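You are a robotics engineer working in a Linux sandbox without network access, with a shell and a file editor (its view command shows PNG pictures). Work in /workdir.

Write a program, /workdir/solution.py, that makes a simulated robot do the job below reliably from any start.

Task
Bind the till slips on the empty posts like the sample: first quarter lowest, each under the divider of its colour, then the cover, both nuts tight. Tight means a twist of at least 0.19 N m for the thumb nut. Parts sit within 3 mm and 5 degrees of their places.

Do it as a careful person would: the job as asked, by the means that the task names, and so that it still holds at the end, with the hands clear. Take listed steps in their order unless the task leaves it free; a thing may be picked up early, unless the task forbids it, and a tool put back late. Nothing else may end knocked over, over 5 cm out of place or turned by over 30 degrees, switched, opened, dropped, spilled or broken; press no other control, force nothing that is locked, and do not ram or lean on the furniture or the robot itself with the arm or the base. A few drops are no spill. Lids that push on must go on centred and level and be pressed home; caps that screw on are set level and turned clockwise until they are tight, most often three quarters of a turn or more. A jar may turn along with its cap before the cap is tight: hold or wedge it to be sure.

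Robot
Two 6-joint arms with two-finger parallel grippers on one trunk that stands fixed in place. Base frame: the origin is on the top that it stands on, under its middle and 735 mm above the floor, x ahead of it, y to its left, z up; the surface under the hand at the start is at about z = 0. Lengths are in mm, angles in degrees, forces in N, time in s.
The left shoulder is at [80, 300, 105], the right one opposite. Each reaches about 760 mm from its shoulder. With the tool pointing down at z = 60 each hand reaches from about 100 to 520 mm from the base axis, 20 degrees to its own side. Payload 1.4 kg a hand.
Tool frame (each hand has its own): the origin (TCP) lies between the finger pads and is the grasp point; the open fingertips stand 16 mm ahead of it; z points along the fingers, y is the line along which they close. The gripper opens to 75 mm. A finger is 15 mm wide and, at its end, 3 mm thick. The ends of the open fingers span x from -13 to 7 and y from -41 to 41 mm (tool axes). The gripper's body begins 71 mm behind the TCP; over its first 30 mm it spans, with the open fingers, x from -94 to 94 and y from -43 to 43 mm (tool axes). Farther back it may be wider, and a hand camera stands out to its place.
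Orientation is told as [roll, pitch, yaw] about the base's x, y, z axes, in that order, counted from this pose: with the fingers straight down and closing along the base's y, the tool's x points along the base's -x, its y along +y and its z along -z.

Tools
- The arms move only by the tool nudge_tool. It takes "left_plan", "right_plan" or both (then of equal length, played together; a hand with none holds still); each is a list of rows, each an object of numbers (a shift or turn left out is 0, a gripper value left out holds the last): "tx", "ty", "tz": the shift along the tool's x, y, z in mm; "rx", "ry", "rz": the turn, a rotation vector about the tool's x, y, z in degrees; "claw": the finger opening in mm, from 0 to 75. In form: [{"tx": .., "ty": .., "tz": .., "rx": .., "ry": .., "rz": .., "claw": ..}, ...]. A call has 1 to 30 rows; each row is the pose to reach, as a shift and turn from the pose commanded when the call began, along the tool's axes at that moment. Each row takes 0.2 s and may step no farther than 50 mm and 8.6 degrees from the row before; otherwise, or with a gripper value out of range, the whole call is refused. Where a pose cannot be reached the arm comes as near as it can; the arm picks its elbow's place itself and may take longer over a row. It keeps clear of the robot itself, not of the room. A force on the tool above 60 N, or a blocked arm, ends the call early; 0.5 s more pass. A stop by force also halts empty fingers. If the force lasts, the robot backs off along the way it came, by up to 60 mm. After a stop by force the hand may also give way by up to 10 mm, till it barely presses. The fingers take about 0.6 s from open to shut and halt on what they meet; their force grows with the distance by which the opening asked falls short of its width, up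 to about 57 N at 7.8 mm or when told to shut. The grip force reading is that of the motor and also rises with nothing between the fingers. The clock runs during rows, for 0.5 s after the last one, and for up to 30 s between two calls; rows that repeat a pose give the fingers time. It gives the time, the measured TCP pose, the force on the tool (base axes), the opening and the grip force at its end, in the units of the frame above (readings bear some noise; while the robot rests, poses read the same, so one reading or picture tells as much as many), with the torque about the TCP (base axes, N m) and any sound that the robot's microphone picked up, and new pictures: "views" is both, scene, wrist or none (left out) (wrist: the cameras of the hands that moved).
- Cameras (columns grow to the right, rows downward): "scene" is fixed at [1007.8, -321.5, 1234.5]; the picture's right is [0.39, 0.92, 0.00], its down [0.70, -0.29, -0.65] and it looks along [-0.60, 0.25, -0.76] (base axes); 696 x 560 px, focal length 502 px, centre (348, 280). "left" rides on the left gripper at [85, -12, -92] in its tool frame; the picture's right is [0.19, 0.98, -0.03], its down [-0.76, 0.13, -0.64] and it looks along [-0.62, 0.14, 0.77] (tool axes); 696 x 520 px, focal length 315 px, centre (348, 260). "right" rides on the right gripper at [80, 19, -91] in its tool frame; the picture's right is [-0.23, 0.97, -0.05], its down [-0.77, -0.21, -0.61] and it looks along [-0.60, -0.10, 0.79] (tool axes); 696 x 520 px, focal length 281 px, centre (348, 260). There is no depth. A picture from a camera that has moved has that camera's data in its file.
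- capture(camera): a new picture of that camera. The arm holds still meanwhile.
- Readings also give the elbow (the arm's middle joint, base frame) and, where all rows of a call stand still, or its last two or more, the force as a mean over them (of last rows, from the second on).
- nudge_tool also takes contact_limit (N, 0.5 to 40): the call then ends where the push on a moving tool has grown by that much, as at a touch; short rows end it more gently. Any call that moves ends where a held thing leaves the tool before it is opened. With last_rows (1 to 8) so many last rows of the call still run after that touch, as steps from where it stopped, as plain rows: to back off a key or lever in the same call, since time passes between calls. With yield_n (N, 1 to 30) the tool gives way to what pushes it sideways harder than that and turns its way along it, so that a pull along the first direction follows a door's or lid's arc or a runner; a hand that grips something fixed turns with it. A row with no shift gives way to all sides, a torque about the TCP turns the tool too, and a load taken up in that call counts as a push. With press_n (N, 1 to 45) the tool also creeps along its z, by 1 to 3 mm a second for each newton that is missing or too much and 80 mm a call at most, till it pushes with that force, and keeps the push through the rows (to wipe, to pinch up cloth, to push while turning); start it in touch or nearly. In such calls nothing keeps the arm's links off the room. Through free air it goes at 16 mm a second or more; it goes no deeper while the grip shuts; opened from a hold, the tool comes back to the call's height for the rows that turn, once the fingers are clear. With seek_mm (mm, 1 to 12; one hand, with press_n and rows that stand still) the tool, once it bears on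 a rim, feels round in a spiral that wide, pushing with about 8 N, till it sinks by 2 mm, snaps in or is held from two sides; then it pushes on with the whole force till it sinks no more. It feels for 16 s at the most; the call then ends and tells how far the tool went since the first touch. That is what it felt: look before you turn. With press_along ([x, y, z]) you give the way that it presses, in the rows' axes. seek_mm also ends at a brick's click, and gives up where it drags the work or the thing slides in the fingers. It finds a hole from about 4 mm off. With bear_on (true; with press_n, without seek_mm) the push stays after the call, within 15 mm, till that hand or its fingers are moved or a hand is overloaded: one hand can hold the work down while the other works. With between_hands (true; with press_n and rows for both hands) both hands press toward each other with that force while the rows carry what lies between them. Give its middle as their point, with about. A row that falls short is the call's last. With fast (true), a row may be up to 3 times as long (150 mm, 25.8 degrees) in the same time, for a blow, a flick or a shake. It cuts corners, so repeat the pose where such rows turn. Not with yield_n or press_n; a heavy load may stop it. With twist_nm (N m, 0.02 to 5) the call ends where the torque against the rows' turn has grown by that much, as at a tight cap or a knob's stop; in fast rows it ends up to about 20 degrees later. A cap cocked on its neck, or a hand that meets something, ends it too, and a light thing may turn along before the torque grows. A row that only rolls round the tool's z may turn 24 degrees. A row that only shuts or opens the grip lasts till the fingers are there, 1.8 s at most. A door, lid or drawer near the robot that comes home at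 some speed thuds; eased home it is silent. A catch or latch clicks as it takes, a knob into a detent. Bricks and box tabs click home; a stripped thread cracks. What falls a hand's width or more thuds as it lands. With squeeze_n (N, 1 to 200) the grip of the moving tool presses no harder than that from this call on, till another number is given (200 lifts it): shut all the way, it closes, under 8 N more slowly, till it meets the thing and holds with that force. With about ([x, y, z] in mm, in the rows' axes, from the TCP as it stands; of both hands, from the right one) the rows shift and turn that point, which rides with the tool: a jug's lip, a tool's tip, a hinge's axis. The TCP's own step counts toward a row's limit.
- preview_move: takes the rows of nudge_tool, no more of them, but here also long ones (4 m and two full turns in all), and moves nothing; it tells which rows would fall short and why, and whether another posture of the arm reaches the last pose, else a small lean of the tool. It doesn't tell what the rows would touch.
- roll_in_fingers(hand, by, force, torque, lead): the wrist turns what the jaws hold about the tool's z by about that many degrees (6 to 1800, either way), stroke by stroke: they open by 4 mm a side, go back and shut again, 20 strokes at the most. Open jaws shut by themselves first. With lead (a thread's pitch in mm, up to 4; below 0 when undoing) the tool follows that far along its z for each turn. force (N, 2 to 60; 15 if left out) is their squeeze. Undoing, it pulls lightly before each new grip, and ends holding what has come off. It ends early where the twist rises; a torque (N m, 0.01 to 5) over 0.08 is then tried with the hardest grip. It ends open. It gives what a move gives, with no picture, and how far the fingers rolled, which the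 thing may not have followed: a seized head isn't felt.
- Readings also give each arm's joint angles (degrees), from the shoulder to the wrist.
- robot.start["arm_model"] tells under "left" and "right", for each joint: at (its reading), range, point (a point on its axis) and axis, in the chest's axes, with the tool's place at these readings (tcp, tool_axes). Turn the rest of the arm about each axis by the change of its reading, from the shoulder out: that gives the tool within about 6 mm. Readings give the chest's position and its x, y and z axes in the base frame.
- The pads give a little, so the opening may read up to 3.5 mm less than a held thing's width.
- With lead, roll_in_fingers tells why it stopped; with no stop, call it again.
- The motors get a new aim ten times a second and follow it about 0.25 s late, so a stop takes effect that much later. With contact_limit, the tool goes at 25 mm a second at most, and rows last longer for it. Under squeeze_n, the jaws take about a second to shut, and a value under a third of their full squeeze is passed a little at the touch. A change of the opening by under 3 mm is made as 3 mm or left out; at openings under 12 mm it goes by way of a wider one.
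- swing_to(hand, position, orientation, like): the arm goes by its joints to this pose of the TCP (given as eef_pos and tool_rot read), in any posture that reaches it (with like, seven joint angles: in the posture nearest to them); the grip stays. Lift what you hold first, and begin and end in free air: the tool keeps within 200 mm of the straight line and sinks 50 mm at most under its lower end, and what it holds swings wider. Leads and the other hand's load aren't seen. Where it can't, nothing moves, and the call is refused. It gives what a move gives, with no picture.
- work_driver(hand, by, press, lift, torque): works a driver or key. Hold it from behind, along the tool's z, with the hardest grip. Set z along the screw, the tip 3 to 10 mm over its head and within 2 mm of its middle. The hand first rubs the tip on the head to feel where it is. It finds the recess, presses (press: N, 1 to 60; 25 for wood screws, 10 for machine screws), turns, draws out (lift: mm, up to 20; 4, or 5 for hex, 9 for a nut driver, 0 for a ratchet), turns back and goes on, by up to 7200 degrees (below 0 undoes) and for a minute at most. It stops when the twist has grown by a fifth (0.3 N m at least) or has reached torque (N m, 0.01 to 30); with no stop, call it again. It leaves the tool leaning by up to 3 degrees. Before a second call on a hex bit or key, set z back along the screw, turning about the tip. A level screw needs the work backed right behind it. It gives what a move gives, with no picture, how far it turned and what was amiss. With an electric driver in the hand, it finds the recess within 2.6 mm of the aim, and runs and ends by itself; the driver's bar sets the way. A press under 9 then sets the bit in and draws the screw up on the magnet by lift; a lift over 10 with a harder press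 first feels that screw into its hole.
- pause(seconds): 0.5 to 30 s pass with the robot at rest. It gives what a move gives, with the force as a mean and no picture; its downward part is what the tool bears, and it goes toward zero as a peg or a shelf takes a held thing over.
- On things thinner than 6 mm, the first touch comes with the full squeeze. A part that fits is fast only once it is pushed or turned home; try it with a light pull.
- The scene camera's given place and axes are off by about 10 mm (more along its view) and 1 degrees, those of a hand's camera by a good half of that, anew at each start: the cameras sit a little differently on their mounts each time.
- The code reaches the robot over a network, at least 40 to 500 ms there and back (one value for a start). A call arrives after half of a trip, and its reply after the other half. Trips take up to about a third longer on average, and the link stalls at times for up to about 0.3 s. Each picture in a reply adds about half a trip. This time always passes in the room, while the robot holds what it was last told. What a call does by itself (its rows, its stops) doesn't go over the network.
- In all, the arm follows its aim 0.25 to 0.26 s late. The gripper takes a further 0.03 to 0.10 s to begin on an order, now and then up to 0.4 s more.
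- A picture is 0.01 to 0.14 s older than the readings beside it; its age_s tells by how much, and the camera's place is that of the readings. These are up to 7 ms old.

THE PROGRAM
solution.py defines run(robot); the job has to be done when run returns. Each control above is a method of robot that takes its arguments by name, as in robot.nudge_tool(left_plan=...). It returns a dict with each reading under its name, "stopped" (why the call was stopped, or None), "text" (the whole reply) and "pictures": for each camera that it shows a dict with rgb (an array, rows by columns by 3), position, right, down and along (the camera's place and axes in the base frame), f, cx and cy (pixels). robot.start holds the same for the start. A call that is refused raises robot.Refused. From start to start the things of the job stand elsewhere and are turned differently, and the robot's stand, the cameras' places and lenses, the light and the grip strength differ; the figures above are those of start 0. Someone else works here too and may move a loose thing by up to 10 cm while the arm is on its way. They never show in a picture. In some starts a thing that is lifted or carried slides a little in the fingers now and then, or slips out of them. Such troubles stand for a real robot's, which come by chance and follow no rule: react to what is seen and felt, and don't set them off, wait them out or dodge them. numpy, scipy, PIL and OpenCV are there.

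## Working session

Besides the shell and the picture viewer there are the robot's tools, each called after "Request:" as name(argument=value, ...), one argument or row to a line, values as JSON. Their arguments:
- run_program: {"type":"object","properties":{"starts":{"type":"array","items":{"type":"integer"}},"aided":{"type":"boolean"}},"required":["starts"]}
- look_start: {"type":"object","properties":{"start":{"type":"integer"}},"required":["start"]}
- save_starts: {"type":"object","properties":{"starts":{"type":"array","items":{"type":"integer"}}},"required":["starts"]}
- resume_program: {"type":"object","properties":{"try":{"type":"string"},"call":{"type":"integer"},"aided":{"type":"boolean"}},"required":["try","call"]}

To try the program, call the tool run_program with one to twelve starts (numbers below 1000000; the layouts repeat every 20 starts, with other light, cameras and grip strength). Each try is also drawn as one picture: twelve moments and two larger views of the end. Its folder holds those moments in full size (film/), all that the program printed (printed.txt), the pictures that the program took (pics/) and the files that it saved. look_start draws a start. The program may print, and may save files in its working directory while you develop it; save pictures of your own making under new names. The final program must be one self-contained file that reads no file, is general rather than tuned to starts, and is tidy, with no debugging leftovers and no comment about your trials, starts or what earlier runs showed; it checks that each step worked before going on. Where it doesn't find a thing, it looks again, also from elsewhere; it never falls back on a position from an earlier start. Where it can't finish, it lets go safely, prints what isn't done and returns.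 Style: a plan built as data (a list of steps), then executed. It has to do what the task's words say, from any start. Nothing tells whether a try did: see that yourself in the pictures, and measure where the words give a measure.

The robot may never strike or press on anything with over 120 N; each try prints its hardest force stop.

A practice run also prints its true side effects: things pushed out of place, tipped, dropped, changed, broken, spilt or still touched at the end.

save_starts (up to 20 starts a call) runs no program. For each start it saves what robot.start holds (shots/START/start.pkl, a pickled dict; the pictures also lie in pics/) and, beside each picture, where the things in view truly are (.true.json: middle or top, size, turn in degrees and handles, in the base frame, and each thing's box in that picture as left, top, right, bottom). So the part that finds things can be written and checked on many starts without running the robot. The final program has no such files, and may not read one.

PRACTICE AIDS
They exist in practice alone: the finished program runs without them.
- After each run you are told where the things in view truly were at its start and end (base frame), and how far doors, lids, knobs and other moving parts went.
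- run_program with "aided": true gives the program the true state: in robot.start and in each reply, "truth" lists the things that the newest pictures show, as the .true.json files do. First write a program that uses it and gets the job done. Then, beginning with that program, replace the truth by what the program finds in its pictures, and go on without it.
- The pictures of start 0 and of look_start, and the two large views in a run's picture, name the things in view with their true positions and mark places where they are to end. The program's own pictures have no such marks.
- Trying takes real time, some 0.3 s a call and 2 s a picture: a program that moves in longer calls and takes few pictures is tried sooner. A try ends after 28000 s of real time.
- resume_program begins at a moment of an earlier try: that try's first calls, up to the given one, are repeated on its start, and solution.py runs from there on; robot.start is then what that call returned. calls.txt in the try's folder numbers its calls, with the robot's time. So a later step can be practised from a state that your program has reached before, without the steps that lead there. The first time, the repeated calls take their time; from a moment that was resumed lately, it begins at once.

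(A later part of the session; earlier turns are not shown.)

```bash
cd /workdir; cat src/55_planning.py src/30_arm.py
```

```text
# ---------------------------------------------------------------- choosing grips, resting places and routes

BITES = {"bundle": 7.0, "divider": 2.0, "cover": 2.0, "nut": 9.0}      # how far the fingertips have to get down a part's side
FINGER_PLAY = 5.0                                            # between an open finger and the part
CRUISE = 85.0                                                # hands and loads travel above this height
SHOVE = 45.0                                                 # how far a part is pushed that cannot be gripped where it lies
LIGHT_PRESS, HARD_PRESS = 14.0, 30.0                         # newtons on a nut, so that the file does not turn with it
MAST = (np.eye(4), np.array([[-45, -45, 0], [45, 45, 900.0]]))
FOOT_BOX = np.array([[-60, -60, 0], [60, 60, 45.0]])
NEAREST = 160.0                                              # a tool stays this far from its own arm's foot
PARKED_BOX = np.array([[-90, -112, 0], [50, 112, 450.0]])    # a parked arm with its base plate


def clearance(balls, solids):
    """The smallest gap between balls and solids; these reach down to the desk."""
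    gaps = np.full(balls.shape[:-2], 99.0)
    for frame, box in solids:
        local = apply(inv(frame), balls[..., :3])
        outside = np.maximum(np.maximum(box[0] - [0, 0, 200] - local, local - box[1]), 0)
        gaps = np.minimum(gaps, (norm(outside, axis=-1) - balls[..., 3]).min(-1))
    return gaps


def part_balls(part):
    spans = [np.linspace(low + 4, high - 4, int((high - low) / 14) + 1) for low, high in part.box.T[:2]]
    return grid(*spans, [-part.size[2] / 2], [7])


def laden_balls(arm, joints):
    load = [balls_at(tool_pose(arm.hand, arm.errors, joints) @ inv(arm.grip), part_balls(arm.load))] if arm.load else []
    return np.concatenate([arm.balls(joints, arm.opening)] + load, -2)


def wide_of(part):
    return part.size[1] + 2 * FINGER_PLAY


def grip_on(part, yaw, offset, lean, roll):
    """The tool's pose on a part: turned, moved along it, leaning about the closing line and rolled sideways."""
    dip = 6 * np.abs(np.sin(np.radians(lean))) + part.size[1] / 2 * np.abs(np.radians(roll))
    return (turn(z=yaw) @ shift(offset * part.scale, 0, dip - BITES[part.kind]) @ turn(x=roll) @ turn(y=lean)
            @ TOOL_DOWN @ shift(z=-FINGERTIP))


def grips_on(part):
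    yaws, offsets = (np.arange(0, 360, 15), [0]) if part.kind == "nut" else ([0, 180], np.arange(-64, 65, 16))
    return grip_on(part, *grid(yaws, offsets, np.arange(-42, 43, 7), [-6, -3, 0, 3, 6] if part.size[2] > 6 else [0]).T)


def awkwardness(grips):
    """0 for an upright grip in the middle. Leaning toward the camera costs most, as it flattens the view."""
    roll, lean = np.degrees(np.arcsin([grips[..., 2, 1], grips[..., 2, 0]]))
    offset = norm(apply(grips, [[0, 0, FINGERTIP]])[..., 0, :2], axis=-1)
    return (offset / 45) ** 2 + (lean / np.where(lean < 0, 20, 28)) ** 2 + (roll / 2.5) ** 2


def cheapest(options, complaint):
    cost, *choice = min(options, key=lambda option: option[0])
    if np.isinf(cost):
        raise Trouble(complaint)
    return choice


@dataclass
class Leg:
    """One hand takes the part in this grip to a place: its goal, or a resting place for the next grip."""
    arm: Arm
    grip: np.ndarray
    place: np.ndarray
    last: bool
    cost: float


class Planner:
    def __init__(self, desk, arms):
        self.desk, self.arms = desk, arms
        self.snags = []                                      # tool poses at which picking up has just failed

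    def obstacles(self, arm, *but):
        arms = [(arm_foot(other.hand), FOOT_BOX if other is arm else PARKED_BOX) for other in self.arms]
        return self.desk.solids(*but) + [MAST] + arms

    def gaps(self, arm, joints):
        return clearance(laden_balls(arm, joints), self.obstacles(arm))

    def viewpoints(self, arm, tools):
        """For those of the tool poses that can be reached: joint readings above them, just clear of the posts."""
        for joints in arm.joints_for(tools):
            if joint_room(joints) > 1:
                column = arm.column(joints)
                heights = (laden_balls(arm, column) @ [0, 0, 1, -1]).min(-1)
                yield from column[(heights > self.desk.tips()[0, 2, 3]) & (self.gaps(arm, column) > 8)][:1]

    def route(self, arm, goal):
        """Joint readings up from where the arm is, across at the lowest level that is clear, and down to the goal."""
        def lowest(joints):
            return (laden_balls(arm, joints) @ [0, 0, 1, -1]).min(-1)

        columns = [arm.column(joints) for joints in (arm.aimed, goal)]
        bulge = np.outer(np.sin(np.linspace(0, np.pi, 40)), np.arange(6) == 0)
        for margin, swerve, level in grid([12, 0], [0, 25], CRUISE + np.arange(0, 120, 20)):
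            up, down = (column[:1 + np.sum(np.maximum.accumulate(lowest(column)) < level)] for column in columns)
            across = np.linspace(up[-1], down[-1], 40) - swerve * bulge
            if lowest(across).min() > CRUISE - 5 and self.gaps(arm, across).min() > margin:
                return np.vstack([up, across, down[::-1]])
        raise Trouble(f"the {arm.hand} arm finds no free way")

    def pose_costs(self, arm, part, tools):
        """Small where the hand, open for the part or else shut, has room and the joints are far from their ends."""
        joints = arm.joints_for(tools)
        room = np.minimum(joint_room(joints), (norm((tools - arm_foot(arm.hand))[..., :2, 3], axis=-1) - NEAREST) / 4)
        costs, obstacles = np.full(room.shape, np.inf), self.obstacles(arm, part)
        gaps = clearance(arm.balls(joints[room > 2], wide_of(part) if part else 0), obstacles)
        costs[room > 2] = np.where(gaps > 0, 4 / room[room > 2] + 3 / (1 + gaps ** 2 / 4), np.inf)
        return costs

    def pick_costs(self, arm, part, grips):
        tools = part.pose @ grips
        tips = apply(tools, grid([-8, 0, 8], np.outer([-1, 1], part.size[1] / 2 + np.array([5, 9])).ravel(), [FINGERTIP]))
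        sunk = part.pose[2, 3] < part.size[2] - PAD_THICKNESS / 2
        rough = self.desk.ground.at(self.desk.ground.of("padded" if sunk else "rough"), tips).mean(-1)
        snagged = sum(bell((tools - snag)[:, :2, 3] / 15) for snag in self.snags)
        return self.pose_costs(arm, part, tools) + awkwardness(grips) * (1 if part.size[2] > 6 else 1.5) + 3 * rough + snagged

    def goal_costs(self, arm, part, grips, goals):
        """For each grip and goal: how well the part can be lowered there from above the posts."""
        over = shift(z=self.desk.tips()[0, 2, 3] + part.size[2] + 8 - goals[:, 2, 3]) @ goals
        raised = shift(z=2) @ goals
        costs = sum(self.pose_costs(arm, part, frames @ grips[:, None]) for frames in (raised, over)) / 2
        return costs + awkwardness(grips)[:, None] * (40 if part.kind == "nut" else 3)

    def resting_places(self, part):
        """Poses on free, even ground, and how much speaks against each."""
        ground, outline = self.desk.ground, part_balls(part)
        x, y, yaw = grid(*(np.arange(low, high, 18) for low, high in DESK.T), np.arange(0, 360, 15)).T
        places = shift(x, y, part.size[2]) @ turn(z=yaw)
        places = places[ground.at(ground.of("desk"), apply(places, grid(*part.box.T))).min(-1) > 0.5]
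        gaps = clearance(balls_at(places, outline), self.obstacles(None, part))
        places, gaps = places[gaps > 10], gaps[gaps > 10]
        layers = cv2.dilate(ground.of("rough"), disc(7)), cv2.dilate(ground.of("padded"), disc(13)), ground.of("padded")
        rough, near_pad, padded = (ground.at(layer, apply(places, outline[:, :3])) for layer in layers)
        costs = 8 * rough.max(-1) + 20 * rough.mean(-1) + 12 * (near_pad.max(-1) - padded.mean(-1)) + 100 / gaps ** 2
        costs += (160 / norm(places[:, :2, 3], axis=1)) ** 6
        places[:, 2, 3] -= PAD_THICKNESS * (1 - padded.max(-1))
        return places, costs

    def leg(self, part, aside=False):
        """The first leg of the part's best way to its seat, or None if no hand gets at it. A held part keeps its grip."""
        grips, goals, legs, picks = grips_on(part), self.desk.seats(part), [], []
        for arm in [arm for arm in self.arms if arm.load is part] or self.arms:
            own = arm.grip[None] if arm.load else grips
            costs = np.zeros(1) if arm.load else self.pick_costs(arm, part, grips)
            own, costs = own[np.isfinite(costs)], costs[np.isfinite(costs)]
            for side in (own[:, 1, 1] >= 0, own[:, 1, 1] < 0):
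                picks += [(arm, own[side][k], costs[side][k]) for k in np.argsort(costs[side])[:2]]
            if len(own) and not aside:
                totals = costs[:, None] + self.goal_costs(arm, part, own, goals)
                k, goal = np.unravel_index(totals.argmin(), totals.shape)
                legs.append(Leg(arm, own[k], goals[goal], True, totals.min()))
        if picks and min([leg.cost for leg in legs], default=np.inf) > min(cost for _, _, cost in picks) + 4:
            legs += self.legs_to_rest(part, grips, goals, picks)
        return min([leg for leg in legs if np.isfinite(leg.cost)], key=lambda leg: leg.cost, default=None)

    def legs_to_rest(self, part, grips, goals, picks):
        """For each way to pick the part up, the resting place from which it best gets on."""
        places, costs = self.resting_places(part)
        onward = 30 + norm((places - goals[0])[:, :2, 3], axis=1) / 20
        grips = grips[(awkwardness(grips) < 1.5) & (np.abs(grips[:, 1, 1]) > 0.99)]
        for arm in self.arms:
            finish = self.goal_costs(arm, part, grips, goals).min(1) + awkwardness(grips)
            for side in (grips[:, 1, 1] >= 0, grips[:, 1, 1] < 0):
                if np.isfinite(finish[side].min()):
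                    grip = grips[side][finish[side].argmin()]
                    onward = np.minimum(onward, finish[side].min() + self.pose_costs(arm, part, places @ grip))
        for arm, grip, cost in picks:
            totals = 3 + cost + costs + onward + self.pose_costs(arm, part, places @ grip)
            if len(totals):
                yield Leg(arm, grip, places[totals.argmin()], False, totals.min())

    def shove(self, part):
        """An arm, and the poses between which its shut fingers push a part to where it is easier to grip."""
        options, grips = [], grips_on(part)
        yaws, leans = grid(np.arange(0, 360, 15), np.arange(-49, 50, 7)).T
        for side in turn(z=np.arange(0, 360, 45 if part.kind == "nut" else 90)):
            edge = upright(part.pose) @ side @ shift(apply(inv(side), grid(*part.box.T))[:, 0].max())
            starts, ends = (edge @ shift(out) @ grip_on(part, yaws, 0, leans, 0) for out in (22, 10 - SHOVE))
            place = edge @ shift(-SHOVE) @ inv(edge) @ part.pose
            onward = min(min((self.pose_costs(arm, part, place @ grips) + awkwardness(grips)).min(),
                             30 + abs(norm((place - arm_foot(arm.hand))[:2, 3]) - 350) / 4) for arm in self.arms)
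            onward += 15 * (clearance(balls_at(place, part_balls(part)), self.obstacles(None, part)) < 0)
            for arm in self.arms:
                totals = onward + self.pose_costs(arm, None, starts) + np.abs(leans) / 10
                totals[joint_room(arm.joints_for(ends)) < 2] = np.inf
                options.append((totals.min(), arm, starts[totals.argmin()], ends[totals.argmin()]))
        return cheapest(options, f"no hand can get at the {part.name}")

    def stroke(self, nut):
        """An arm, and the grips 2 degrees apart through which it best turns a nut clockwise on its post."""
        options = []
        for arm, lean in product(self.arms, np.arange(-21, 22, 7)):
            grips = shift(z=2) @ grip_on(nut, -np.arange(0, 570, 2), 0, lean, 0)
            tools = self.desk.seats(nut)[0] @ grips
            costs = self.pose_costs(arm, nut, tools)
            costs[joint_room(pressing(np.nan_to_num(arm.joints_for(tools)), HARD_PRESS)) < 0] = np.inf
            for count in (105, 89, 69, 49, 33, 17):
                totals = np.lib.stride_tricks.sliding_window_view(costs, count).mean(1) + 150 / count + abs(lean) / 5
                options.append((totals.min(), arm, grips[totals.argmin():][:count]))
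        return cheapest(options, f"no hand can turn the {nut.name}")


# ---------------------------------------------------------------- the arms

ROW_KEYS = ("tx", "ty", "tz", "rx", "ry", "rz")
OPEN = 75.0
RAISED = np.array([0, 5, 75, 80, 90, 0.0])
PARKED = np.array([-45, -30, 100, 80, 90, 0.0])
SURVEY = np.array([[37, 3, 88, 83, 120, -98], [2, -13, 117, 73, 138, -109], [-21, 19, 74, 83, 123, -107],
                   [-10, 10, 96, 81, 131, -70], [6, -13, 98, 80, 76, 59], [-41, 12, 68, 84, 61, 109],
                   [-43, 13, 92, 79, 40, 103], [34, 9, 70, 81, 81, 105], [16, 32, 69, 81, 49, 84],
                   [10, 12, 89, 82, 38, 26.0]])
TREMBLE = np.outer(np.linspace(0.3, 0, 10) * (-1) ** np.arange(10), [1, 1, -1, -1, 1, 1])
LIFT_STEP = 5

# The hand as balls (x, y, z, radius) in the tool frame; a finger's y counts from its inner face.
FINGERTIP = 16.0
FINGER_BALLS = np.array([[4, 1.5, 14.5, 1.5], [-1, 1.5, 14.5, 1.5], [-5.5, 1.5, 14.5, 1.5], [3, 3, 8, 3], [-6.5, 3, 8, 3],
                         [1, 5, -2, 6], [-8, 5, -2, 6], [-1, 7, -14, 9], [-10, 7, -14, 9], [-4, 10, -30, 13],
                         [-16, 10, -30, 13], [-8, 14, -52, 18], [-34, 14, -54, 18]])
BODY_BALLS = np.vstack([grid([-72, -42, -12], [-42, -14, 14, 42], [-86], [26]),
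                        [[35, 0, -104, 28], [76, -12, -98, 28], [76, 12, -98, 28], [-44, 0, -130, 50]]])
LINK_RADIUS = 48.0


def balls_at(frames, balls):
    points = apply(frames, balls[:, :3])
    return np.concatenate([points, np.broadcast_to(balls[:, 3:], points.shape[:-1] + (1,))], -1)


class Arm:
    """One arm. Its poses are true ones: the calibrated errors are taken out of the readings."""

    def __init__(self, robot, hand):
        self.robot, self.hand = robot, hand
        self.errors, self.drift, self.joints = np.zeros(len(ERROR_SIZES)), 0.0, None
        self.load, self.grip = None, None                    # the part in the fingers, and the tool's pose on it
        self.read(robot.start)
        self.mount = inv(forward(hand, self.joints)) @ Shot.stated_pose(robot.start["pictures"][hand])
        self.lose_aim()

    def read(self, reply):
        axes = Rotation.from_euler("xyz", reply[self.hand + "_tool_rot"], degrees=True).as_matrix()
        joints = inverse(self.hand, pose(axes, reply[self.hand + "_eef_pos"]) @ TOOL_DOWN)
        if np.isnan(joints).any():
            raise Trouble(f"the {self.hand} arm is stretched out")
        if self.joints is not None:
            self.drift = float(np.clip(self.drift + (joints[0] - self.joints[0]) / BASE_PLAY, -1, 1))
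        self.joints, self.opening, self.reply = joints, reply[self.hand + "_grip_width"], reply
        if self.load:
            self.load.pose = self.tool @ inv(self.grip)
        return reply

    def lose_aim(self):
        """Rows count from the commanded pose. Where that is not known, the reading has to stand in for it."""
        self.aim, self.aim_unsure = forward(self.hand, self.joints), True

    @property
    def tool(self):
        return tool_pose(self.hand, self.errors, self.joints - BASE_PLAY * self.drift * (np.arange(6) == 0))

    @property
    def aimed(self):
        return inverse(self.hand, self.aim)

    @property
    def holding(self):
        return bool(self.load) and -6 < self.opening - self.load.size[1] < 2.5

    @property
    def twist(self):
        """The torque that works against a clockwise turn, in N m."""
        return self.reply[self.hand + "_ft_torque"][2]

    def near(self, joints, distance, angle):
        miss = six_of(inv(forward(self.hand, joints)) @ forward(self.hand, self.joints))
        return norm(miss[:3]) < distance and norm(miss[3:]) < angle

    def joints_for(self, tool):
        """The joint readings at which the tool truly has this pose."""
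        true = inverse(self.hand, inv(arm_seat(self.hand, self.errors)) @ tool)
        joints, near = true.copy(), joint_room(true) > -2 * LARGEST_TRIM
        for _ in range(4):
            joints[near] = true[near] - unread(self.errors[:6], joints[near])
        return joints

    def balls(self, joints, opening):
        """The room that hand and links take up at these joint readings."""
        hand = [(FINGER_BALLS + [0, opening / 2, 0, 0]) * [1, side, 1, 1] for side in (-1, 1)] + [BODY_BALLS]
        points = apply(arm_seat(self.hand, self.errors) @ MIRROR[self.hand], chain(joints)[1])
        links = np.stack([points[..., k, :] * (1 - share) + points[..., k + 1, :] * share for k, shares in
                          ((1, (0.6, 0.8, 1)), (2, (0.2, 0.4, 0.6, 0.8, 1)), (3, (1,))) for share in shares], -2)
        return np.concatenate([balls_at(tool_pose(self.hand, self.errors, joints), np.vstack(hand)),
                               np.insert(links, 3, LINK_RADIUS, -1)], -2)

    def column(self, joints):
        """Joint readings that lift the hand step by step: straight up while the joints have room, then by the shoulder."""
        heights, tool = np.arange(0, 205, LIFT_STEP), tool_pose(self.hand, self.errors, joints)
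        straight = np.vstack([joints, self.joints_for(shift(z=heights[1:]) @ tool)])
        last = np.logical_and.accumulate((joint_room(straight[1:]) > 3) & (straight[1:, 2] > STRETCHED)).sum()
        path = straight[np.minimum(np.arange(len(heights)), last)]
        lever = max(norm((tool - arm_foot(self.hand))[:2, 3]), 200)
        path[:, 1] -= np.degrees(np.maximum(heights - heights[last], 0) / lever)
        return path

    def play(self, path, claw=None, **options):
        """Plays joint readings as rows. Tells whether the robot stopped on the way."""
        aims, stopped = forward(self.hand, path), None
        while len(aims) and not stopped:
            sixes = six_of(inv(self.aim) @ aims[:30])
            rows = [dict(zip(ROW_KEYS, map(float, six)), **({} if claw is None else {"claw": float(claw)})) for six in sixes]
            reply = self.read(self.robot.nudge_tool(**{self.hand + "_plan": rows}, **options))
            stopped = reply["stopped"] or "out of reach" in reply["text"]
            self.aim, aims = aims[:30][-1], aims[30:]
            remark(self, len(rows))   #DEV
        if stopped:
            self.lose_aim()
        if self.load and not self.holding:
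            raise Trouble(f"the {self.load.name} is not between the fingers")
        return stopped

    def follow(self, path, stride=35.0, **options):
        """Goes on from the aim through joint readings, in rows of at most that many mm."""
        path = np.vstack([np.linspace(last, goal, int(norm(goal - last)) + 2) for last, goal in zip([self.aimed, *path], path)])
        tools = forward(self.hand, path)
        steps = six_of(inv(tools[:-1]) @ tools[1:])
        rows = np.r_[0, np.cumsum(np.maximum(norm(steps[:, :3], axis=1) / stride, norm(steps[:, 3:], axis=1) / 7.5))]
        marks = np.linspace(0, rows[-1], int(rows[-1]) + 2)[1:]
        return self.play(np.stack([np.interp(marks, rows, angles) for angles in path.T], 1), **options)

    def line(self, goal, stride=15.0, **options):
        """Moves the tool straight from where it was last sent to a pose."""
        start = tool_pose(self.hand, self.errors, self.aimed)
        path = self.joints_for(start @ motion(six_of(inv(start) @ goal) * np.linspace(0, 1, 12)[:, None]))
        if joint_room(path).min() < -1:
            raise Trouble(f"the {self.hand} arm does not reach there")
        return self.follow(path, stride, **options)

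    def rise(self, height):
        return self.follow(self.column(self.aimed)[:int(height / LIFT_STEP) + 1], 12)

    def lower(self, goal, stride=5.0, push=4.0, **options):
        """Goes down to a pose and pushes a little where it falls short. Gives how far above it the tool stays."""
        stopped, beyond = self.line(goal, stride, **options), 0.0
        while not stopped and beyond < push and (self.tool - goal)[2, 3] > 0.7:
            beyond = min(beyond + (self.tool - goal)[2, 3], push)
            stopped = self.line(shift(z=-beyond) @ goal, 1.0)
        return (self.tool - goal)[2, 3]

    def settle(self):
        """Trembles, so that the joints' friction does not hold the arm off its aim."""
        goal = self.aimed
        for _ in range(3):
            self.play(goal + TREMBLE)
            say("    settle", six_of(inv(self.aim) @ forward(self.hand, self.joints)), self.aim_unsure)   #DEV
            if not self.aim_unsure and self.near(goal, 3, 0.8):
                return
            self.aim, self.aim_unsure = forward(self.hand, self.joints), False
            self.follow([goal], 10)

    def claw(self, opening):
        self.play(self.aimed[None], claw=opening)

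    def take(self, part):
        self.claw(0)
        self.load, self.grip, part.held = part, inv(part.pose) @ self.tool, True
        if not self.holding:
            raise Trouble(f"the fingers did not close on the {part.name}")

    def let_go(self, opening=OPEN):
        if self.load:
            self.load.held = False
        self.load = self.grip = None
        self.claw(opening)

    def shot(self):
        self.play([self.aimed] * 2, views="wrist")
        return Shot(self.hand, self.reply["pictures"][self.hand], self.mount, self.opening, self.drift, self.errors)
```

```bash
cd /workdir; cat src/10_geometry.py src/40_vision.py
```

```text
"""Binds four bundles of till slips, their dividers and the cover on the posts of a file back and tightens both nuts.

The hands first photograph the desk from several sides; these pictures calibrate the arms and show where things lie.
Then a list of steps is worked off, each of them guided and checked by the hand cameras.
Lengths are in mm and angles in degrees; a pose is a 4 x 4 matrix.
"""
from dataclasses import dataclass, replace
from itertools import cycle, islice, permutations, product

import cv2
import numpy as np
from scipy import ndimage
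from scipy.spatial.transform import Rotation

HANDS = ("left", "right")
inv = np.linalg.inv
norm = np.linalg.norm


class Trouble(Exception):
    """A step did not work out."""


# ---------------------------------------------------------------- geometry

def pose(axes, position):
    matrix = np.zeros(np.broadcast_shapes(np.shape(axes)[:-2], np.shape(position)[:-1]) + (4, 4))
    matrix[..., :3, :3], matrix[..., :3, 3], matrix[..., 3, 3] = axes, position, 1
    return matrix


def rotation(vector):
    vector = np.asarray(vector, float)
    return Rotation.from_rotvec(vector.reshape(-1, 3), degrees=True).as_matrix().reshape(vector.shape + (3,))


def motion(six):
    """The pose that shifts by the first three numbers and turns by the rotation vector in the last three."""
    six = np.asarray(six, float)
    return pose(rotation(six[..., 3:]), six[..., :3])


def six_of(matrix):
    vector = Rotation.from_matrix(matrix[..., :3, :3].reshape(-1, 3, 3)).as_rotvec(degrees=True)
    return np.concatenate([matrix[..., :3, 3], vector.reshape(matrix.shape[:-2] + (3,))], -1)


def shift(x=0.0, y=0.0, z=0.0):
    return pose(np.eye(3), np.stack(np.broadcast_arrays(x, y, z), -1))


def turn(x=0.0, y=0.0, z=0.0):
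    return pose(rotation(np.stack(np.broadcast_arrays(x, y, z), -1)), np.zeros(3))


def apply(matrix, points):
    """Points (n, 3) moved by one pose or by each of several."""
    return np.asarray(points, float) @ np.swapaxes(matrix[..., :3, :3], -1, -2) + matrix[..., None, :3, 3]


def unit(vectors):
    return vectors / np.maximum(norm(vectors, axis=-1, keepdims=True), 1e-9)


def yaw_of(matrix):
    return np.degrees(np.arctan2(matrix[..., 1, 0], matrix[..., 0, 0]))


def upright(matrix):
    return pose(turn(z=yaw_of(matrix))[..., :3, :3], matrix[..., :3, 3])


def bell(offsets):
    return np.exp(-np.sum(offsets ** 2, -1) / 2)


def grid(*axes):
    """All combinations of the given values, one per row."""
    return np.stack(np.meshgrid(*axes, indexing="ij"), -1).reshape(-1, len(axes)).astype(float)


# ---------------------------------------------------------------- kinematics

# The left arm at the joint angles SQUARE, as robot.start["arm_model"] describes it; the right arm is its mirror image.
SQUARE = np.array([0, 0, 90, 90, 90, 0.0])
JOINT_POINTS = np.array([[60, 300, 105], [80, 300, 105], [80, 300, 369],
                         [325, 300, 429], [325, 300, 355], [325, 300, 355.0]])
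JOINT_AXES = np.array([[0, 0, -1], [0, 1, 0], [0, 1, 0], [0, 1, 0], [1, 0, 0], [0, 0, 1.0]])
JOINT_LOW = np.array([-148, -88, 25, -88, 2, -118.0])         # the elbow stays short of straight
JOINT_HIGH = np.array([173, 118, 175, 87, 178, 118.0])
STRETCHED = 42.0                                             # below this elbow angle, the errors change quickly with it
TOOL_DOWN = np.diag([-1, 1, -1, 1.0])
TOOL_AT_SQUARE = shift(281, 300, 188.7) @ TOOL_DOWN
MIRROR = {"left": np.eye(4), "right": np.diag([1, -1, 1, 1.0])}
HAND_MASS_CENTRE = [-35, 0, -110]
JOINT_SAG = np.array([0, 1.35, 0.4, 5.2, 7.6, 0]) / 1000     # unread bend per mm of the hand's lever
JOINT_STIFFNESS = np.radians([80, 80, 80, 10, 10, 10]) * 1000        # N mm for each degree off the aim
BASE_PLAY = 0.09                                             # unread lag of the first joint
HOME = np.array([0, 26, 76, 79, 90, 0.0])                    # here the tool's place reads true in spite of the joints' offsets
LARGEST_TRIM = 10.0


def chain(joints):
    """The tool pose of the left arm, and the points and axes of its joints."""
    frame, points, axes = np.eye(4), [], []
    for k, (point, axis) in enumerate(zip(JOINT_POINTS, JOINT_AXES)):
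        spin = rotation(axis * (joints[..., k, None] - SQUARE[k]))
        frame = frame @ pose(spin, point - spin @ point)
        points.append(frame[..., :3, :3] @ point + frame[..., :3, 3])
        axes.append(frame[..., :3, :3] @ axis)
    return frame @ TOOL_AT_SQUARE, np.stack(points, -2), np.stack(axes, -2)


def forward(hand, joints):
    return MIRROR[hand] @ chain(np.asarray(joints, float))[0] @ MIRROR[hand]


def levers(joints, spot):
    """The lever on each joint of a downward force at a spot of the hand."""
    tool, points, axes = chain(joints)
    return np.sum(np.cross(apply(tool, [spot]) - points, [0, 0, -1]) * axes, -1)


def unread(offsets, joints):
    """How far the joints stand off their readings: by their offsets, their sag, and the trim that evens these out at HOME."""
    tool, points, axes = chain(joints)
    rates = np.concatenate([np.cross(axes, tool[..., None, :3, 3] - points), axes], -1) + 1e-9 * np.eye(6)
    miss = (chain(HOME)[0] - chain(HOME + offsets)[0])[..., None, :3, 3]
    trim = np.degrees(miss @ inv(rates)[..., :3, :])[..., 0, :]
    trim /= np.maximum(np.abs(trim).max(-1, keepdims=True) / LARGEST_TRIM, 1)
    return offsets + JOINT_SAG * levers(joints, HAND_MASS_CENTRE) + trim


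def pressing(joints, force):
    """The aim at which the tool, held up at these joint angles, presses straight down with that many newtons."""
    return joints + force * levers(joints, [0, 0, 0]) / JOINT_STIFFNESS


def inverse(hand, tool):
    """Joint angles for tool poses; NaN where the arm is too short."""
    tool = MIRROR[hand] @ tool @ MIRROR[hand]
    wrist = apply(tool @ inv(TOOL_AT_SQUARE), JOINT_POINTS[5:])[..., 0, :] - JOINT_POINTS[0]
    heading = np.arctan2(wrist[..., 1], wrist[..., 0])
    cos, sin = np.cos(heading)[..., None], np.sin(heading)[..., None]
    outward = tool[..., 0, :3] * cos + tool[..., 1, :3] * sin
    sideways = tool[..., 1, :3] * cos - tool[..., 0, :3] * sin
    lean = np.arctan2(outward[..., 2], -tool[..., 2, 2])
    offset, upper, fore, short, _ = norm(np.diff(JOINT_POINTS, axis=0), axis=1)
    out = np.hypot(wrist[..., 0], wrist[..., 1]) - offset - short * np.sin(lean)
    up = wrist[..., 2] + short * np.cos(lean)
    with np.errstate(invalid="ignore"):
        bend = np.arccos((out ** 2 + up ** 2 - upper ** 2 - fore ** 2) / (2 * upper * fore))
    shoulder = np.arctan2(out, up) - np.arctan2(fore * np.sin(bend), upper + fore * np.cos(bend))
    forearm = JOINT_POINTS[3] - JOINT_POINTS[2]
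    elbow = bend - np.arctan2(forearm[0], forearm[2])
    return SQUARE + np.degrees(np.stack([-heading, shoulder, elbow, -lean - shoulder - elbow,
                                         np.arcsin(np.clip(sideways[..., 2], -1, 1)),
                                         np.arctan2(-sideways[..., 0], sideways[..., 1])], -1))


def joint_room(joints):
    """How far the nearest joint is from its end; negative where the pose is out of reach."""
    return np.nan_to_num(np.minimum(joints - JOINT_LOW, JOINT_HIGH - joints).min(-1), nan=-99.0)


# ---------------------------------------------------------------- the parts and how they are recognised

# Tints as (log red/green, log blue/green) with the desk pad as neutral, and how widely they scatter.
TINTS = {"yellow": (0.03, -0.65, 0.03), "green": (-0.5, -0.45, 0.03), "blue": (-0.42, 0.42, 0.03),
         "pink": (0.17, 0.04, 0.04), "red": (0.63, -0.02, 0.04), "brown": (0.3, -0.6, 0.06),
         "pale": (-0.06, -0.04, 0.07), "cream": (0.0, -0.28, 0.04), "pad": (0.0, 0.0, 0.06)}
SLIP_TINTS = {"yellow": (0.0, -0.25), "green": (-0.10, -0.15), "blue": (-0.09, 0.05), "pink": (0.10, 0.01)}
SIZES = {"bundle": (148, 58, 9), "divider": (148, 58, 3), "cover": (151.7, 57.7, 3), "back": (155.5, 63.4, 5.1),
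         "sample": (151.7, 57.7, 58.2), "nut": (22, 22, 13)}
LEANS = {"bundle": 4, "divider": 8, "cover": 8, "back": 0.01, "sample": 0.01, "nut": 1}      # how far they may tilt
HOLES = np.array([[-40, 18, 0], [40, 18, 0.0]])
HOLE_RADIUS, NUT_HOLE_RADIUS, POST_RADIUS = 3.4, 2.7, 2.5
POST_HEIGHT = 62.0                                           # above the back's top face
THREAD = 5.0                                                 # how far a nut has to be screwed down
TAB, TAB_PITCH = np.array([13.0, 13.5]), 14.5
LABEL, LABEL_MIDDLE = np.array([100.3, 30.3]), (0, -10, 0.7)


@dataclass(eq=False)
class Part:
    """A thing of the job. Its pose is the middle of its top face, x along the print and y toward the holes."""
    name: str
    kind: str
    colour: str
    tab: float = None
    scale: float = 1.0
    pose: np.ndarray = None
    tint: np.ndarray = None
    held: bool = False
    threaded: bool = False
    face_down: bool = False

    @property
    def size(self):
        return np.array(SIZES[self.kind]) * self.scale

    @property
    def box(self):
        length, width, thickness = self.size
        tab = 0 if self.tab is None else TAB[0] * self.scale
        return np.array([[-length / 2, -width / 2, -thickness], [length / 2 + tab, width / 2, 0]])

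    def outline(self):
        """Short pieces of the top face's edges: middle (3), outward normal (3) and length, which is 0 at holes."""
        half = np.array(SIZES[self.kind][:2]) / 2
        if self.kind == "nut":
            return np.vstack([circle([0, 0, 0], half[0], 1, 20), circle([0, 0, 0], NUT_HOLE_RADIUS, -1, 8)])
        pieces = rectangle((0, 0, 0), half, 1)
        if self.tab is not None:
            pieces = [piece for piece in pieces if piece[3] < 1 or abs(piece[1] - self.tab) > TAB[1] / 2]
            pieces += [piece for piece in rectangle((half[0] + TAB[0] / 2, self.tab, 0), TAB / 2, 1) if piece[4]]
        if self.kind in ("cover", "sample"):
            pieces += rectangle(LABEL_MIDDLE, LABEL / 2, -1)
        if self.kind in ("bundle", "divider", "cover") and not self.threaded:
            pieces += [circle(hole, HOLE_RADIUS, -1, 10) for hole in HOLES]
        return np.vstack(pieces)


def rectangle(middle, half, outward):
    pieces = []
    for normal in np.array([[1, 0], [0, 1], [-1, 0], [0, -1]]):
        length = 2 * abs(half @ normal[::-1]) - 4
        count = int(length / 9)
        for along in ((np.arange(count) + 0.5) / count - 0.5) * length:
            pieces.append([*(middle + np.r_[half * normal + along * normal[::-1], 0]), *(outward * normal), 0, length / count])
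    return pieces


def circle(middle, radius, outward, count):
    ways = rotation(grid([0], [0], np.arange(count) * 360 / count))[:, :, 0]
    return np.c_[middle + radius * ways, outward * ways, np.full(count, 2.0 * (outward > 0))]


def tint(rgb):
    logs = np.log(np.asarray(rgb, np.float32) + 2)
    return logs[..., [0, 2]] - logs[..., 1:2]


def tint_gap(tints, wanted, spread):
    """Squared distance between tints, lenient about how strong they are."""
    strength = norm(wanted)
    way = wanted / strength if strength else np.array([1.0, 0])
    along, across = (tints - wanted) @ way, (tints - wanted) @ (way[::-1] * [1, -1])
    return (along / (spread + 0.25 * strength)) ** 2 + (across / (spread + 0.1 * strength)) ** 2


def colour_shares(rgb, shot, palette):
    """For each pixel, how likely it is to be of each colour of the palette."""
    dusk = np.clip(0.55 * np.percentile(shot.rgb[::8, ::8].max(-1), 95), 100, 140)
    tints, bright = tint(rgb) - shot.neutral, np.clip((rgb.max(-1) - dusk) / 40 + 0.5, 0.001, 0.999)
    shades = dict.fromkeys(("pale", "pink", "cream", "table"), bright)
    shades.update(pad=1 - bright, red=np.clip((0.8 * dusk - rgb[..., 1]) / 40 + 0.5, 0.001, 1))
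    odds = []
    for name, (*wanted, spread) in palette.items():
        odds.append(shades.get(name, 1) * (1 + tint_gap(tints, np.array(wanted), spread) / 8) ** -5
                    / (spread + 0.25 * norm(wanted)) / (spread + 0.1 * norm(wanted)))
    return np.stack(odds, -1) / np.sum(odds, 0)[..., None]


def pixel_values(image, pixels):
    flat = pixels.reshape(len(pixels), -1, 2).astype(np.float32)
    return cv2.remap(image, flat, None, cv2.INTER_CUBIC, borderMode=cv2.BORDER_REPLICATE).reshape(
        pixels.shape[:-1] + (3,)).astype(float)


def behind(eye, points, solids):
    """Which points are hidden from the eye by solids, each given as a pose and a box."""
    hidden = np.zeros(len(points), bool)
    for frame, box in solids:
        start, ends = apply(inv(frame), [eye]), apply(inv(frame), points)
        cuts = (box[:, None] + np.array([[[-2, -2, 0]], [[2, 2, 0]]]) - start) / (ends - start + 1e-9)
        enter, leave = cuts.min(0).max(1), cuts.max(0).min(1)
        hidden |= (enter < leave) & (leave > 0) & (enter < 1 - 2.5 / norm(ends - start, axis=1))
    return hidden


def in_view(shot, points, solids):
    return shot.shows(shot.project(points)) & ~behind(shot.camera[:3, 3], points, solids)


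def face_values(shot, frame, spots, solids):
    """Colours at those spots of a face that the shot shows."""
    points = apply(frame, spots)
    return pixel_values(shot.rgb, shot.project(points))[in_view(shot, points, solids)]


def face_colour(part, frame, shot, solids):
    pieces = part.outline()
    values = face_values(shot, frame, (pieces[:, :3] - 3 * pieces[:, 3:6]) * part.scale, solids)
    if len(values) < 8:
        return None
    likeness = (1 + tint_gap(tint(values) - shot.neutral, part.tint, 0.12) / 4) ** -3
    if part.colour != "red":
        likeness *= np.minimum(values.max(1) / 170, 1) ** 3
    return np.median(values[likeness >= 0.5 * np.percentile(likeness, 80)], 0)


def edge_offsets(shot, points, normals, spans, colour, leniency, reach):
    """Looks across pieces of an outline for the edge of a face. Gives pixel normals, offsets and how clear they are."""
    middles = shot.project(points)
    along = shot.project(points + unit(spans)) - middles
    across = unit(along)[:, ::-1] * [1, -1]
    zoom = np.sum((shot.project(points + normals) - middles) * across, 1)
    across, limit = across * np.sign(zoom)[:, None], np.clip(np.abs(zoom) * reach, 1.5, 30)[:, None]
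    offsets = np.arange(-limit.max() - 6, limit.max() + 2, 0.5)
    rows = np.linspace(-0.5, 0.5, 5)[:, None, None] * (along * norm(spans, axis=1, keepdims=True))[:, None, None]
    profile = pixel_values(shot.rgb, middles[:, None, None] + rows + offsets[:, None] * across[:, None, None]).mean(1)
    light = colour.max() / 2.2 * (profile / colour.max()) ** 2.2
    change = norm(ndimage.gaussian_filter1d(light, 1.3, axis=1, order=1), axis=2)
    strength = change ** 2 / (change ** 2 + (0.8 + norm(colour) / 110) ** 2)
    inside = np.roll(profile, 4, 1)
    unlike = tint_gap(tint(inside) - shot.neutral, tint(colour) - shot.neutral, 0.07)
    unlike += (np.log(norm(inside + 1, axis=2) / norm(colour)) / 0.3) ** 2
    earlier = np.roll(ndimage.maximum_filter1d(change, 5, axis=1), 7, 1)
    before, after = np.roll(change, 1, 1), np.roll(change, -1, 1)
    clearness = strength / (1 + unlike / 4 / leniency ** 2) ** 2 / (1 + (2.5 * earlier / np.minimum(change + 0.1, 20)) ** 2)
    clearness *= (change >= before) & (change > after) & (np.abs(offsets) <= limit)
    best = np.arange(len(points)), np.argmax(clearness / (1 + (offsets / limit) ** 2), 1)
    fine = 0.25 * (before - after)[best] / np.minimum((before + after - 2 * change)[best], -1e-6)
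    return across, offsets[best[1]] + np.clip(fine, -0.3, 0.3), clearness[best], np.abs(zoom)


@dataclass
class Match:
    """A part's outline fitted to pictures."""
    pose: np.ndarray
    scale: float
    tint: np.ndarray
    seen: np.ndarray                                         # for each piece of the outline: in how many shots
    found: np.ndarray                                        # and in how many of them an edge lies there

    def share(self, pieces=np.s_[:]):
        return self.found[pieces].sum() / max(self.seen[pieces].sum(), 1)

    def firm(self, part):
        """Whether edges were found both along the part and across it."""
        if part.kind == "nut":
            return self.found.sum() > 5 and self.share() > 0.42 and self.suits(part)
        normals = part.outline()[:, 3:5]
        if (part.threaded or part.kind == "back") and self.share() < 0.58:       # with no holes to go by, each side counts
            if any(self.seen[side].sum() > 4 and not self.found[side].any() for side in np.c_[normals, -normals].T > 0.9):
                return False
        sides = np.abs(normals[:, 1]) > 0.7
        return all(self.found[pieces].sum() > 2 and self.share(pieces) > 0.4 for pieces in (sides, ~sides))

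    def suits(self, part):
        if part.colour == "red":
            return self.tint[0] > 0.37
        if part.kind == "nut":
            return self.tint[0] > -0.1 and self.tint.sum() < 0.15
        return tint_gap(self.tint, part.tint, 0.07 if part.kind == "divider" else 0.15) < 6

    @property
    def score(self):
        return np.mean((1.5 * self.found - 0.5 * self.seen) / np.maximum(self.seen, 1))


def fit(part, frame, shots, solids, freedom, reaches):
    """Moves the part's outline onto its edges in the shots. Freedom: the likely shift, turn and growth in percent."""
    pieces, values, small = part.outline(), np.zeros(7), 1e-3
    spans = np.cross([0, 0, 1], pieces[:, 3:6]) * np.maximum(pieces[:, 6:], 1)
    leniency = {"nut": 3, "bundle": 1}.get(part.kind, 1 + part.held)  # nuts glint, and a hand shades what it holds

    def placed(trial):
        return apply(frame @ motion(trial[:6]), pieces[:, :3] * part.scale * (1 + trial[6] / 100))

    for reach in reaches:
        now = frame @ motion(values[:6])
        trials = np.array([placed(values + step) for step in np.vstack([np.zeros(7), small * np.eye(7)])])
        normals, table, tints = pieces[:, 3:6] @ now[:3, :3].T, [np.zeros((0, 11))], [(*part.tint, 1e-6)]
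        for shot in shots:
            colour, seen = face_colour(part, now, shot, solids), np.flatnonzero(in_view(shot, trials[0], solids))
            if colour is not None and len(seen):
                across, *measures = edge_offsets(shot, trials[0, seen], normals[seen], spans[seen] @ now[:3, :3].T, colour,
                                                 leniency, np.where(pieces[seen, 6] > 0, reach, min(reach, 3)))
                pixels = shot.project(trials[:, seen])
                tints.append((*(tint(colour) - shot.neutral), len(seen) * (0.1 if colour.max() > 250 else 1)))
                table.append(np.column_stack([np.sum((pixels[1:] - pixels[0]) * across, 2).T / small, *measures, seen]))
        slopes, (offsets, clearness, zoom, numbers) = np.vstack(table)[:, :7], np.vstack(table)[:, 7:].T
        step, stiffness = np.zeros(7), np.array(freedom, float) ** -2
        for slack in (1, 0.5, 0.25, 0.15, 0.15):
            tolerance = np.maximum(zoom * reach * slack, 0.4)
            weights = clearness / tolerance ** 2 / (1 + ((offsets - slopes @ step) / tolerance) ** 2 / 3) ** 2
            step = np.linalg.solve(slopes.T @ (slopes * weights[:, None]) + np.diag(stiffness),
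                                   slopes.T @ (weights * offsets) - stiffness * values)
        values += step
    found = (np.abs(offsets - slopes @ step) < np.maximum(0.8, 0.4 * zoom)) & (clearness > 0.15)
    counts = [np.bincount(numbers.astype(int), weights, len(pieces)) for weights in (None, found)]
    fit.last = numbers, (offsets - slopes @ step) / zoom, clearness, zoom   #DEV
    mean_tint = np.average(np.array(tints)[:, :2], 0, np.array(tints)[:, 2])
    return Match(frame @ motion(values[:6]), part.scale * (1 + values[6] / 100), mean_tint, *counts)


def directions(layers, softness):
    """Where a picture has edges: the cosine and sine of twice their angle, fading for faint ones."""
    down, right = (cv2.Sobel(np.float32(layers), -1, k, 1 - k).reshape(*layers.shape[:2], -1) / 8 for k in (0, 1))
    return np.stack([np.sum(down ** 2 - right ** 2, 2), np.sum(2 * down * right, 2)]) / (
        np.sum(down ** 2 + right ** 2, 2) + softness ** 2)


def marks(image):
    """Splits a top view at 1 mm a pixel into its plain colours and its print, holes and edges."""
    smooth = cv2.GaussianBlur(image, (0, 0), 0.7)
    plain = cv2.morphologyEx(smooth, cv2.MORPH_CLOSE, disc(2))
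    ink = cv2.blur(np.float32((image[..., 1] < 0.85 * plain[..., 1]) & (plain[..., 1] > 120)), (25, 25))
    level = np.float32(smooth.max(2))
    holes = 1 - cv2.blur(level, (4, 4)) / (cv2.erode(level, disc(6) - np.pad(disc(5), 1)) + 1)
    return plain, np.stack([np.minimum(ink / 0.03, 1), cv2.dilate(np.clip(4 * holes - 0.6, 0, 1), disc(4)),
                            *directions(smooth, 8)], -1)


class TopView:
    """The desk seen from above, as shares of a palette's colours and as marks."""
    STEP = 2.0

    def __init__(self, shots, palette, area, height, solids):
        self.corner, self.height = np.array(area[0], float), height
        names, shape = [*palette, "print", "holes", "cosine", "sine"], ((area[1] - area[0]) / self.STEP).astype(int)
        sums, total = np.zeros((*shape, len(names)), np.float32), np.full(shape, 1e-9, np.float32)
        for shot in shots:
            mask = shot.clear & ~shot.cover([apply(frame, grid(*box.T)) for frame, box in solids], 1)
            image, quality = shot.top_view(shift(z=height), self.corner, self.STEP / 2, 2 * shape, mask)
            seen = quality[::2, ::2] > 0.15
            plain, signs, quality = (layer[::2, ::2][seen] for layer in (*marks(image), quality))
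            weights = quality ** 5 * np.where(plain.max(-1) > 252, 0.3, 1)
            sums[seen] += np.c_[colour_shares(plain, shot, palette), signs] * weights[:, None]
            total[seen] += weights
        self.layers = dict(zip(names, np.moveaxis(sums / total[..., None], -1, 0)))

    def of(self, *names):
        return sum(self.layers[name] for name in names)

    def cells(self, points):
        return (points[..., :2] - self.corner) / self.STEP

    def at(self, layer, points):
        return ndimage.map_coordinates(layer, np.moveaxis(self.cells(points), -1, 0), order=1)

    def evidence(self, part):
        """What speaks for the part at each cell, and what against; parts that may lie on it do neither."""
        ink = self.of("print")
        if part.kind == "bundle":
            return self.of("pale", "pink") * (1 + ink) / 2 + self.of("cream", "table") * ink, self.of("pad", "brown")
        if part.kind == "nut":
            return self.of("brown") + 0.7 * self.of("yellow"), 1 - self.of("brown", "yellow")
        return self.of(part.colour) * (1 - 0.5 * ink * (part.colour == "pink")), self.of("pad", "table", "cream", "brown")

    def candidates(self, part):
        """The poses at which the part's shape fits its colour, the best first."""
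        own, against = self.evidence(part)
        half = part.size[:2] / 2
        span = np.arange(-int(norm(half) / self.STEP) - 6, int(norm(half) / self.STEP) + 7) * self.STEP
        yaws, scores = [0] if part.kind == "nut" else np.arange(0, 180, 5), []
        for yaw in yaws:
            local = apply(turn(z=-yaw), grid(span, span, [0]))[:, :2].reshape(len(span), -1, 2)
            out = norm(local, axis=2) - half[0] if part.kind == "nut" else (np.abs(local) - half).max(2)
            body, rim = out < 0, np.abs(out) < 4
            terms = [(own - against, body / body.sum()), (own, (np.abs(out - 7) < 5) / -body.sum()),
                     *zip((self.of("cosine"), self.of("sine")), directions(out, 0.1) * rim * 2 / rim.sum())]
            holes = np.round(apply(turn(z=yaw), HOLES * part.scale * (part.kind != "nut"))[:, :2] / self.STEP).astype(int)
            pierced = np.max([sum(np.roll(self.of("holes"), way * hole, (0, 1)) for hole in holes) for way in (-1, 1)], 0)
            plain, *shaped = (cv2.filter2D(layer, -1, np.float32(kernel), borderType=cv2.BORDER_CONSTANT)
                              for layer, kernel in terms)
            scores.append(np.clip(4 * plain, 0, 1) * (plain + sum(shaped) + 0.25 * pierced))
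        best, turns = np.max(scores, 0), np.argmax(scores, 0)
        while best.max() > 0:
            cell = np.unravel_index(best.argmax(), best.shape)
            frame = shift(*(self.corner + np.array(cell) * self.STEP), self.height) @ turn(z=yaws[turns[cell]])
            corners = (apply(frame, grid(*part.box.T))[:, :2] - self.corner)[:, ::-1] / self.STEP
            cv2.fillConvexPoly(best, cv2.convexHull(np.round(corners).astype(np.int32)), 0)
            yield frame


def best_shots(shots, frame, half, count=5):
    """The shots that look most steeply on a place."""
    spots = apply(frame, grid([-half[0], 0, half[0]], [-half[1], half[1]], [0]))
    worth = [np.mean(shot.shows(shot.project(spots)) * unit(shot.camera[:3, 3] - spots)[:, 2] ** 3) for shot in shots]
    return [shots[k] for k in np.argsort(worth)[::-1][:count] if worth[k] > 0.25 * max(worth)]


def label_contrast(part, frame, shots, solids):
    """How much lighter than the red around the holes a board is where the label or the lettering belongs."""
    ratios = []
    for shot in shots:
        label, plain = (face_values(shot, frame, grid(np.arange(-45, 46, 2), rows, [0]) * part.scale, solids)
                        for rows in (np.arange(-20, -3, 2), np.arange(10, 25, 2)))
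        if min(len(label), len(plain)) > 40:
            ratios.append(np.mean(label[:, 1] > 2 * np.percentile(plain[:, 1], 30)))
    return np.median(ratios) if ratios else 0.0


def shows_print(plate, shot):
    """Whether there is lettering in the middle of a plate, as on the upper face of them all."""
    level = shot.top_view(plate.pose, np.array([-20, -19]) * plate.scale, plate.scale, (40, 26))[0].max(2)
    return np.mean(level < 0.8 * cv2.morphologyEx(level, cv2.MORPH_CLOSE, disc(3))) > 0.04


def locate(part, start, shots, solids, growth=0.01):
    """Fits the part to the shots from a rough pose that may be the wrong way round."""
    views, lean = best_shots(shots, start, part.size / 2), LEANS[part.kind]
    reaches = (5, 3, 2, 1) if part.kind == "nut" else (10, 7, 5, 3)
    rough = fit(part, start, views, solids, (15, 15, 10, lean, lean, 8, growth), reaches).pose
    ways = [fit(part, rough @ turn(z=flip), views, solids, (4, 4, 4, lean / 2, lean / 2, 3, growth), reaches[1:] + (1.5, 1))
            for flip in (0, 180)]
    if part.kind == "back":
        return max(ways, key=lambda match: label_contrast(part, match.pose, views, solids))
    return max(ways, key=lambda match: match.score)
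```

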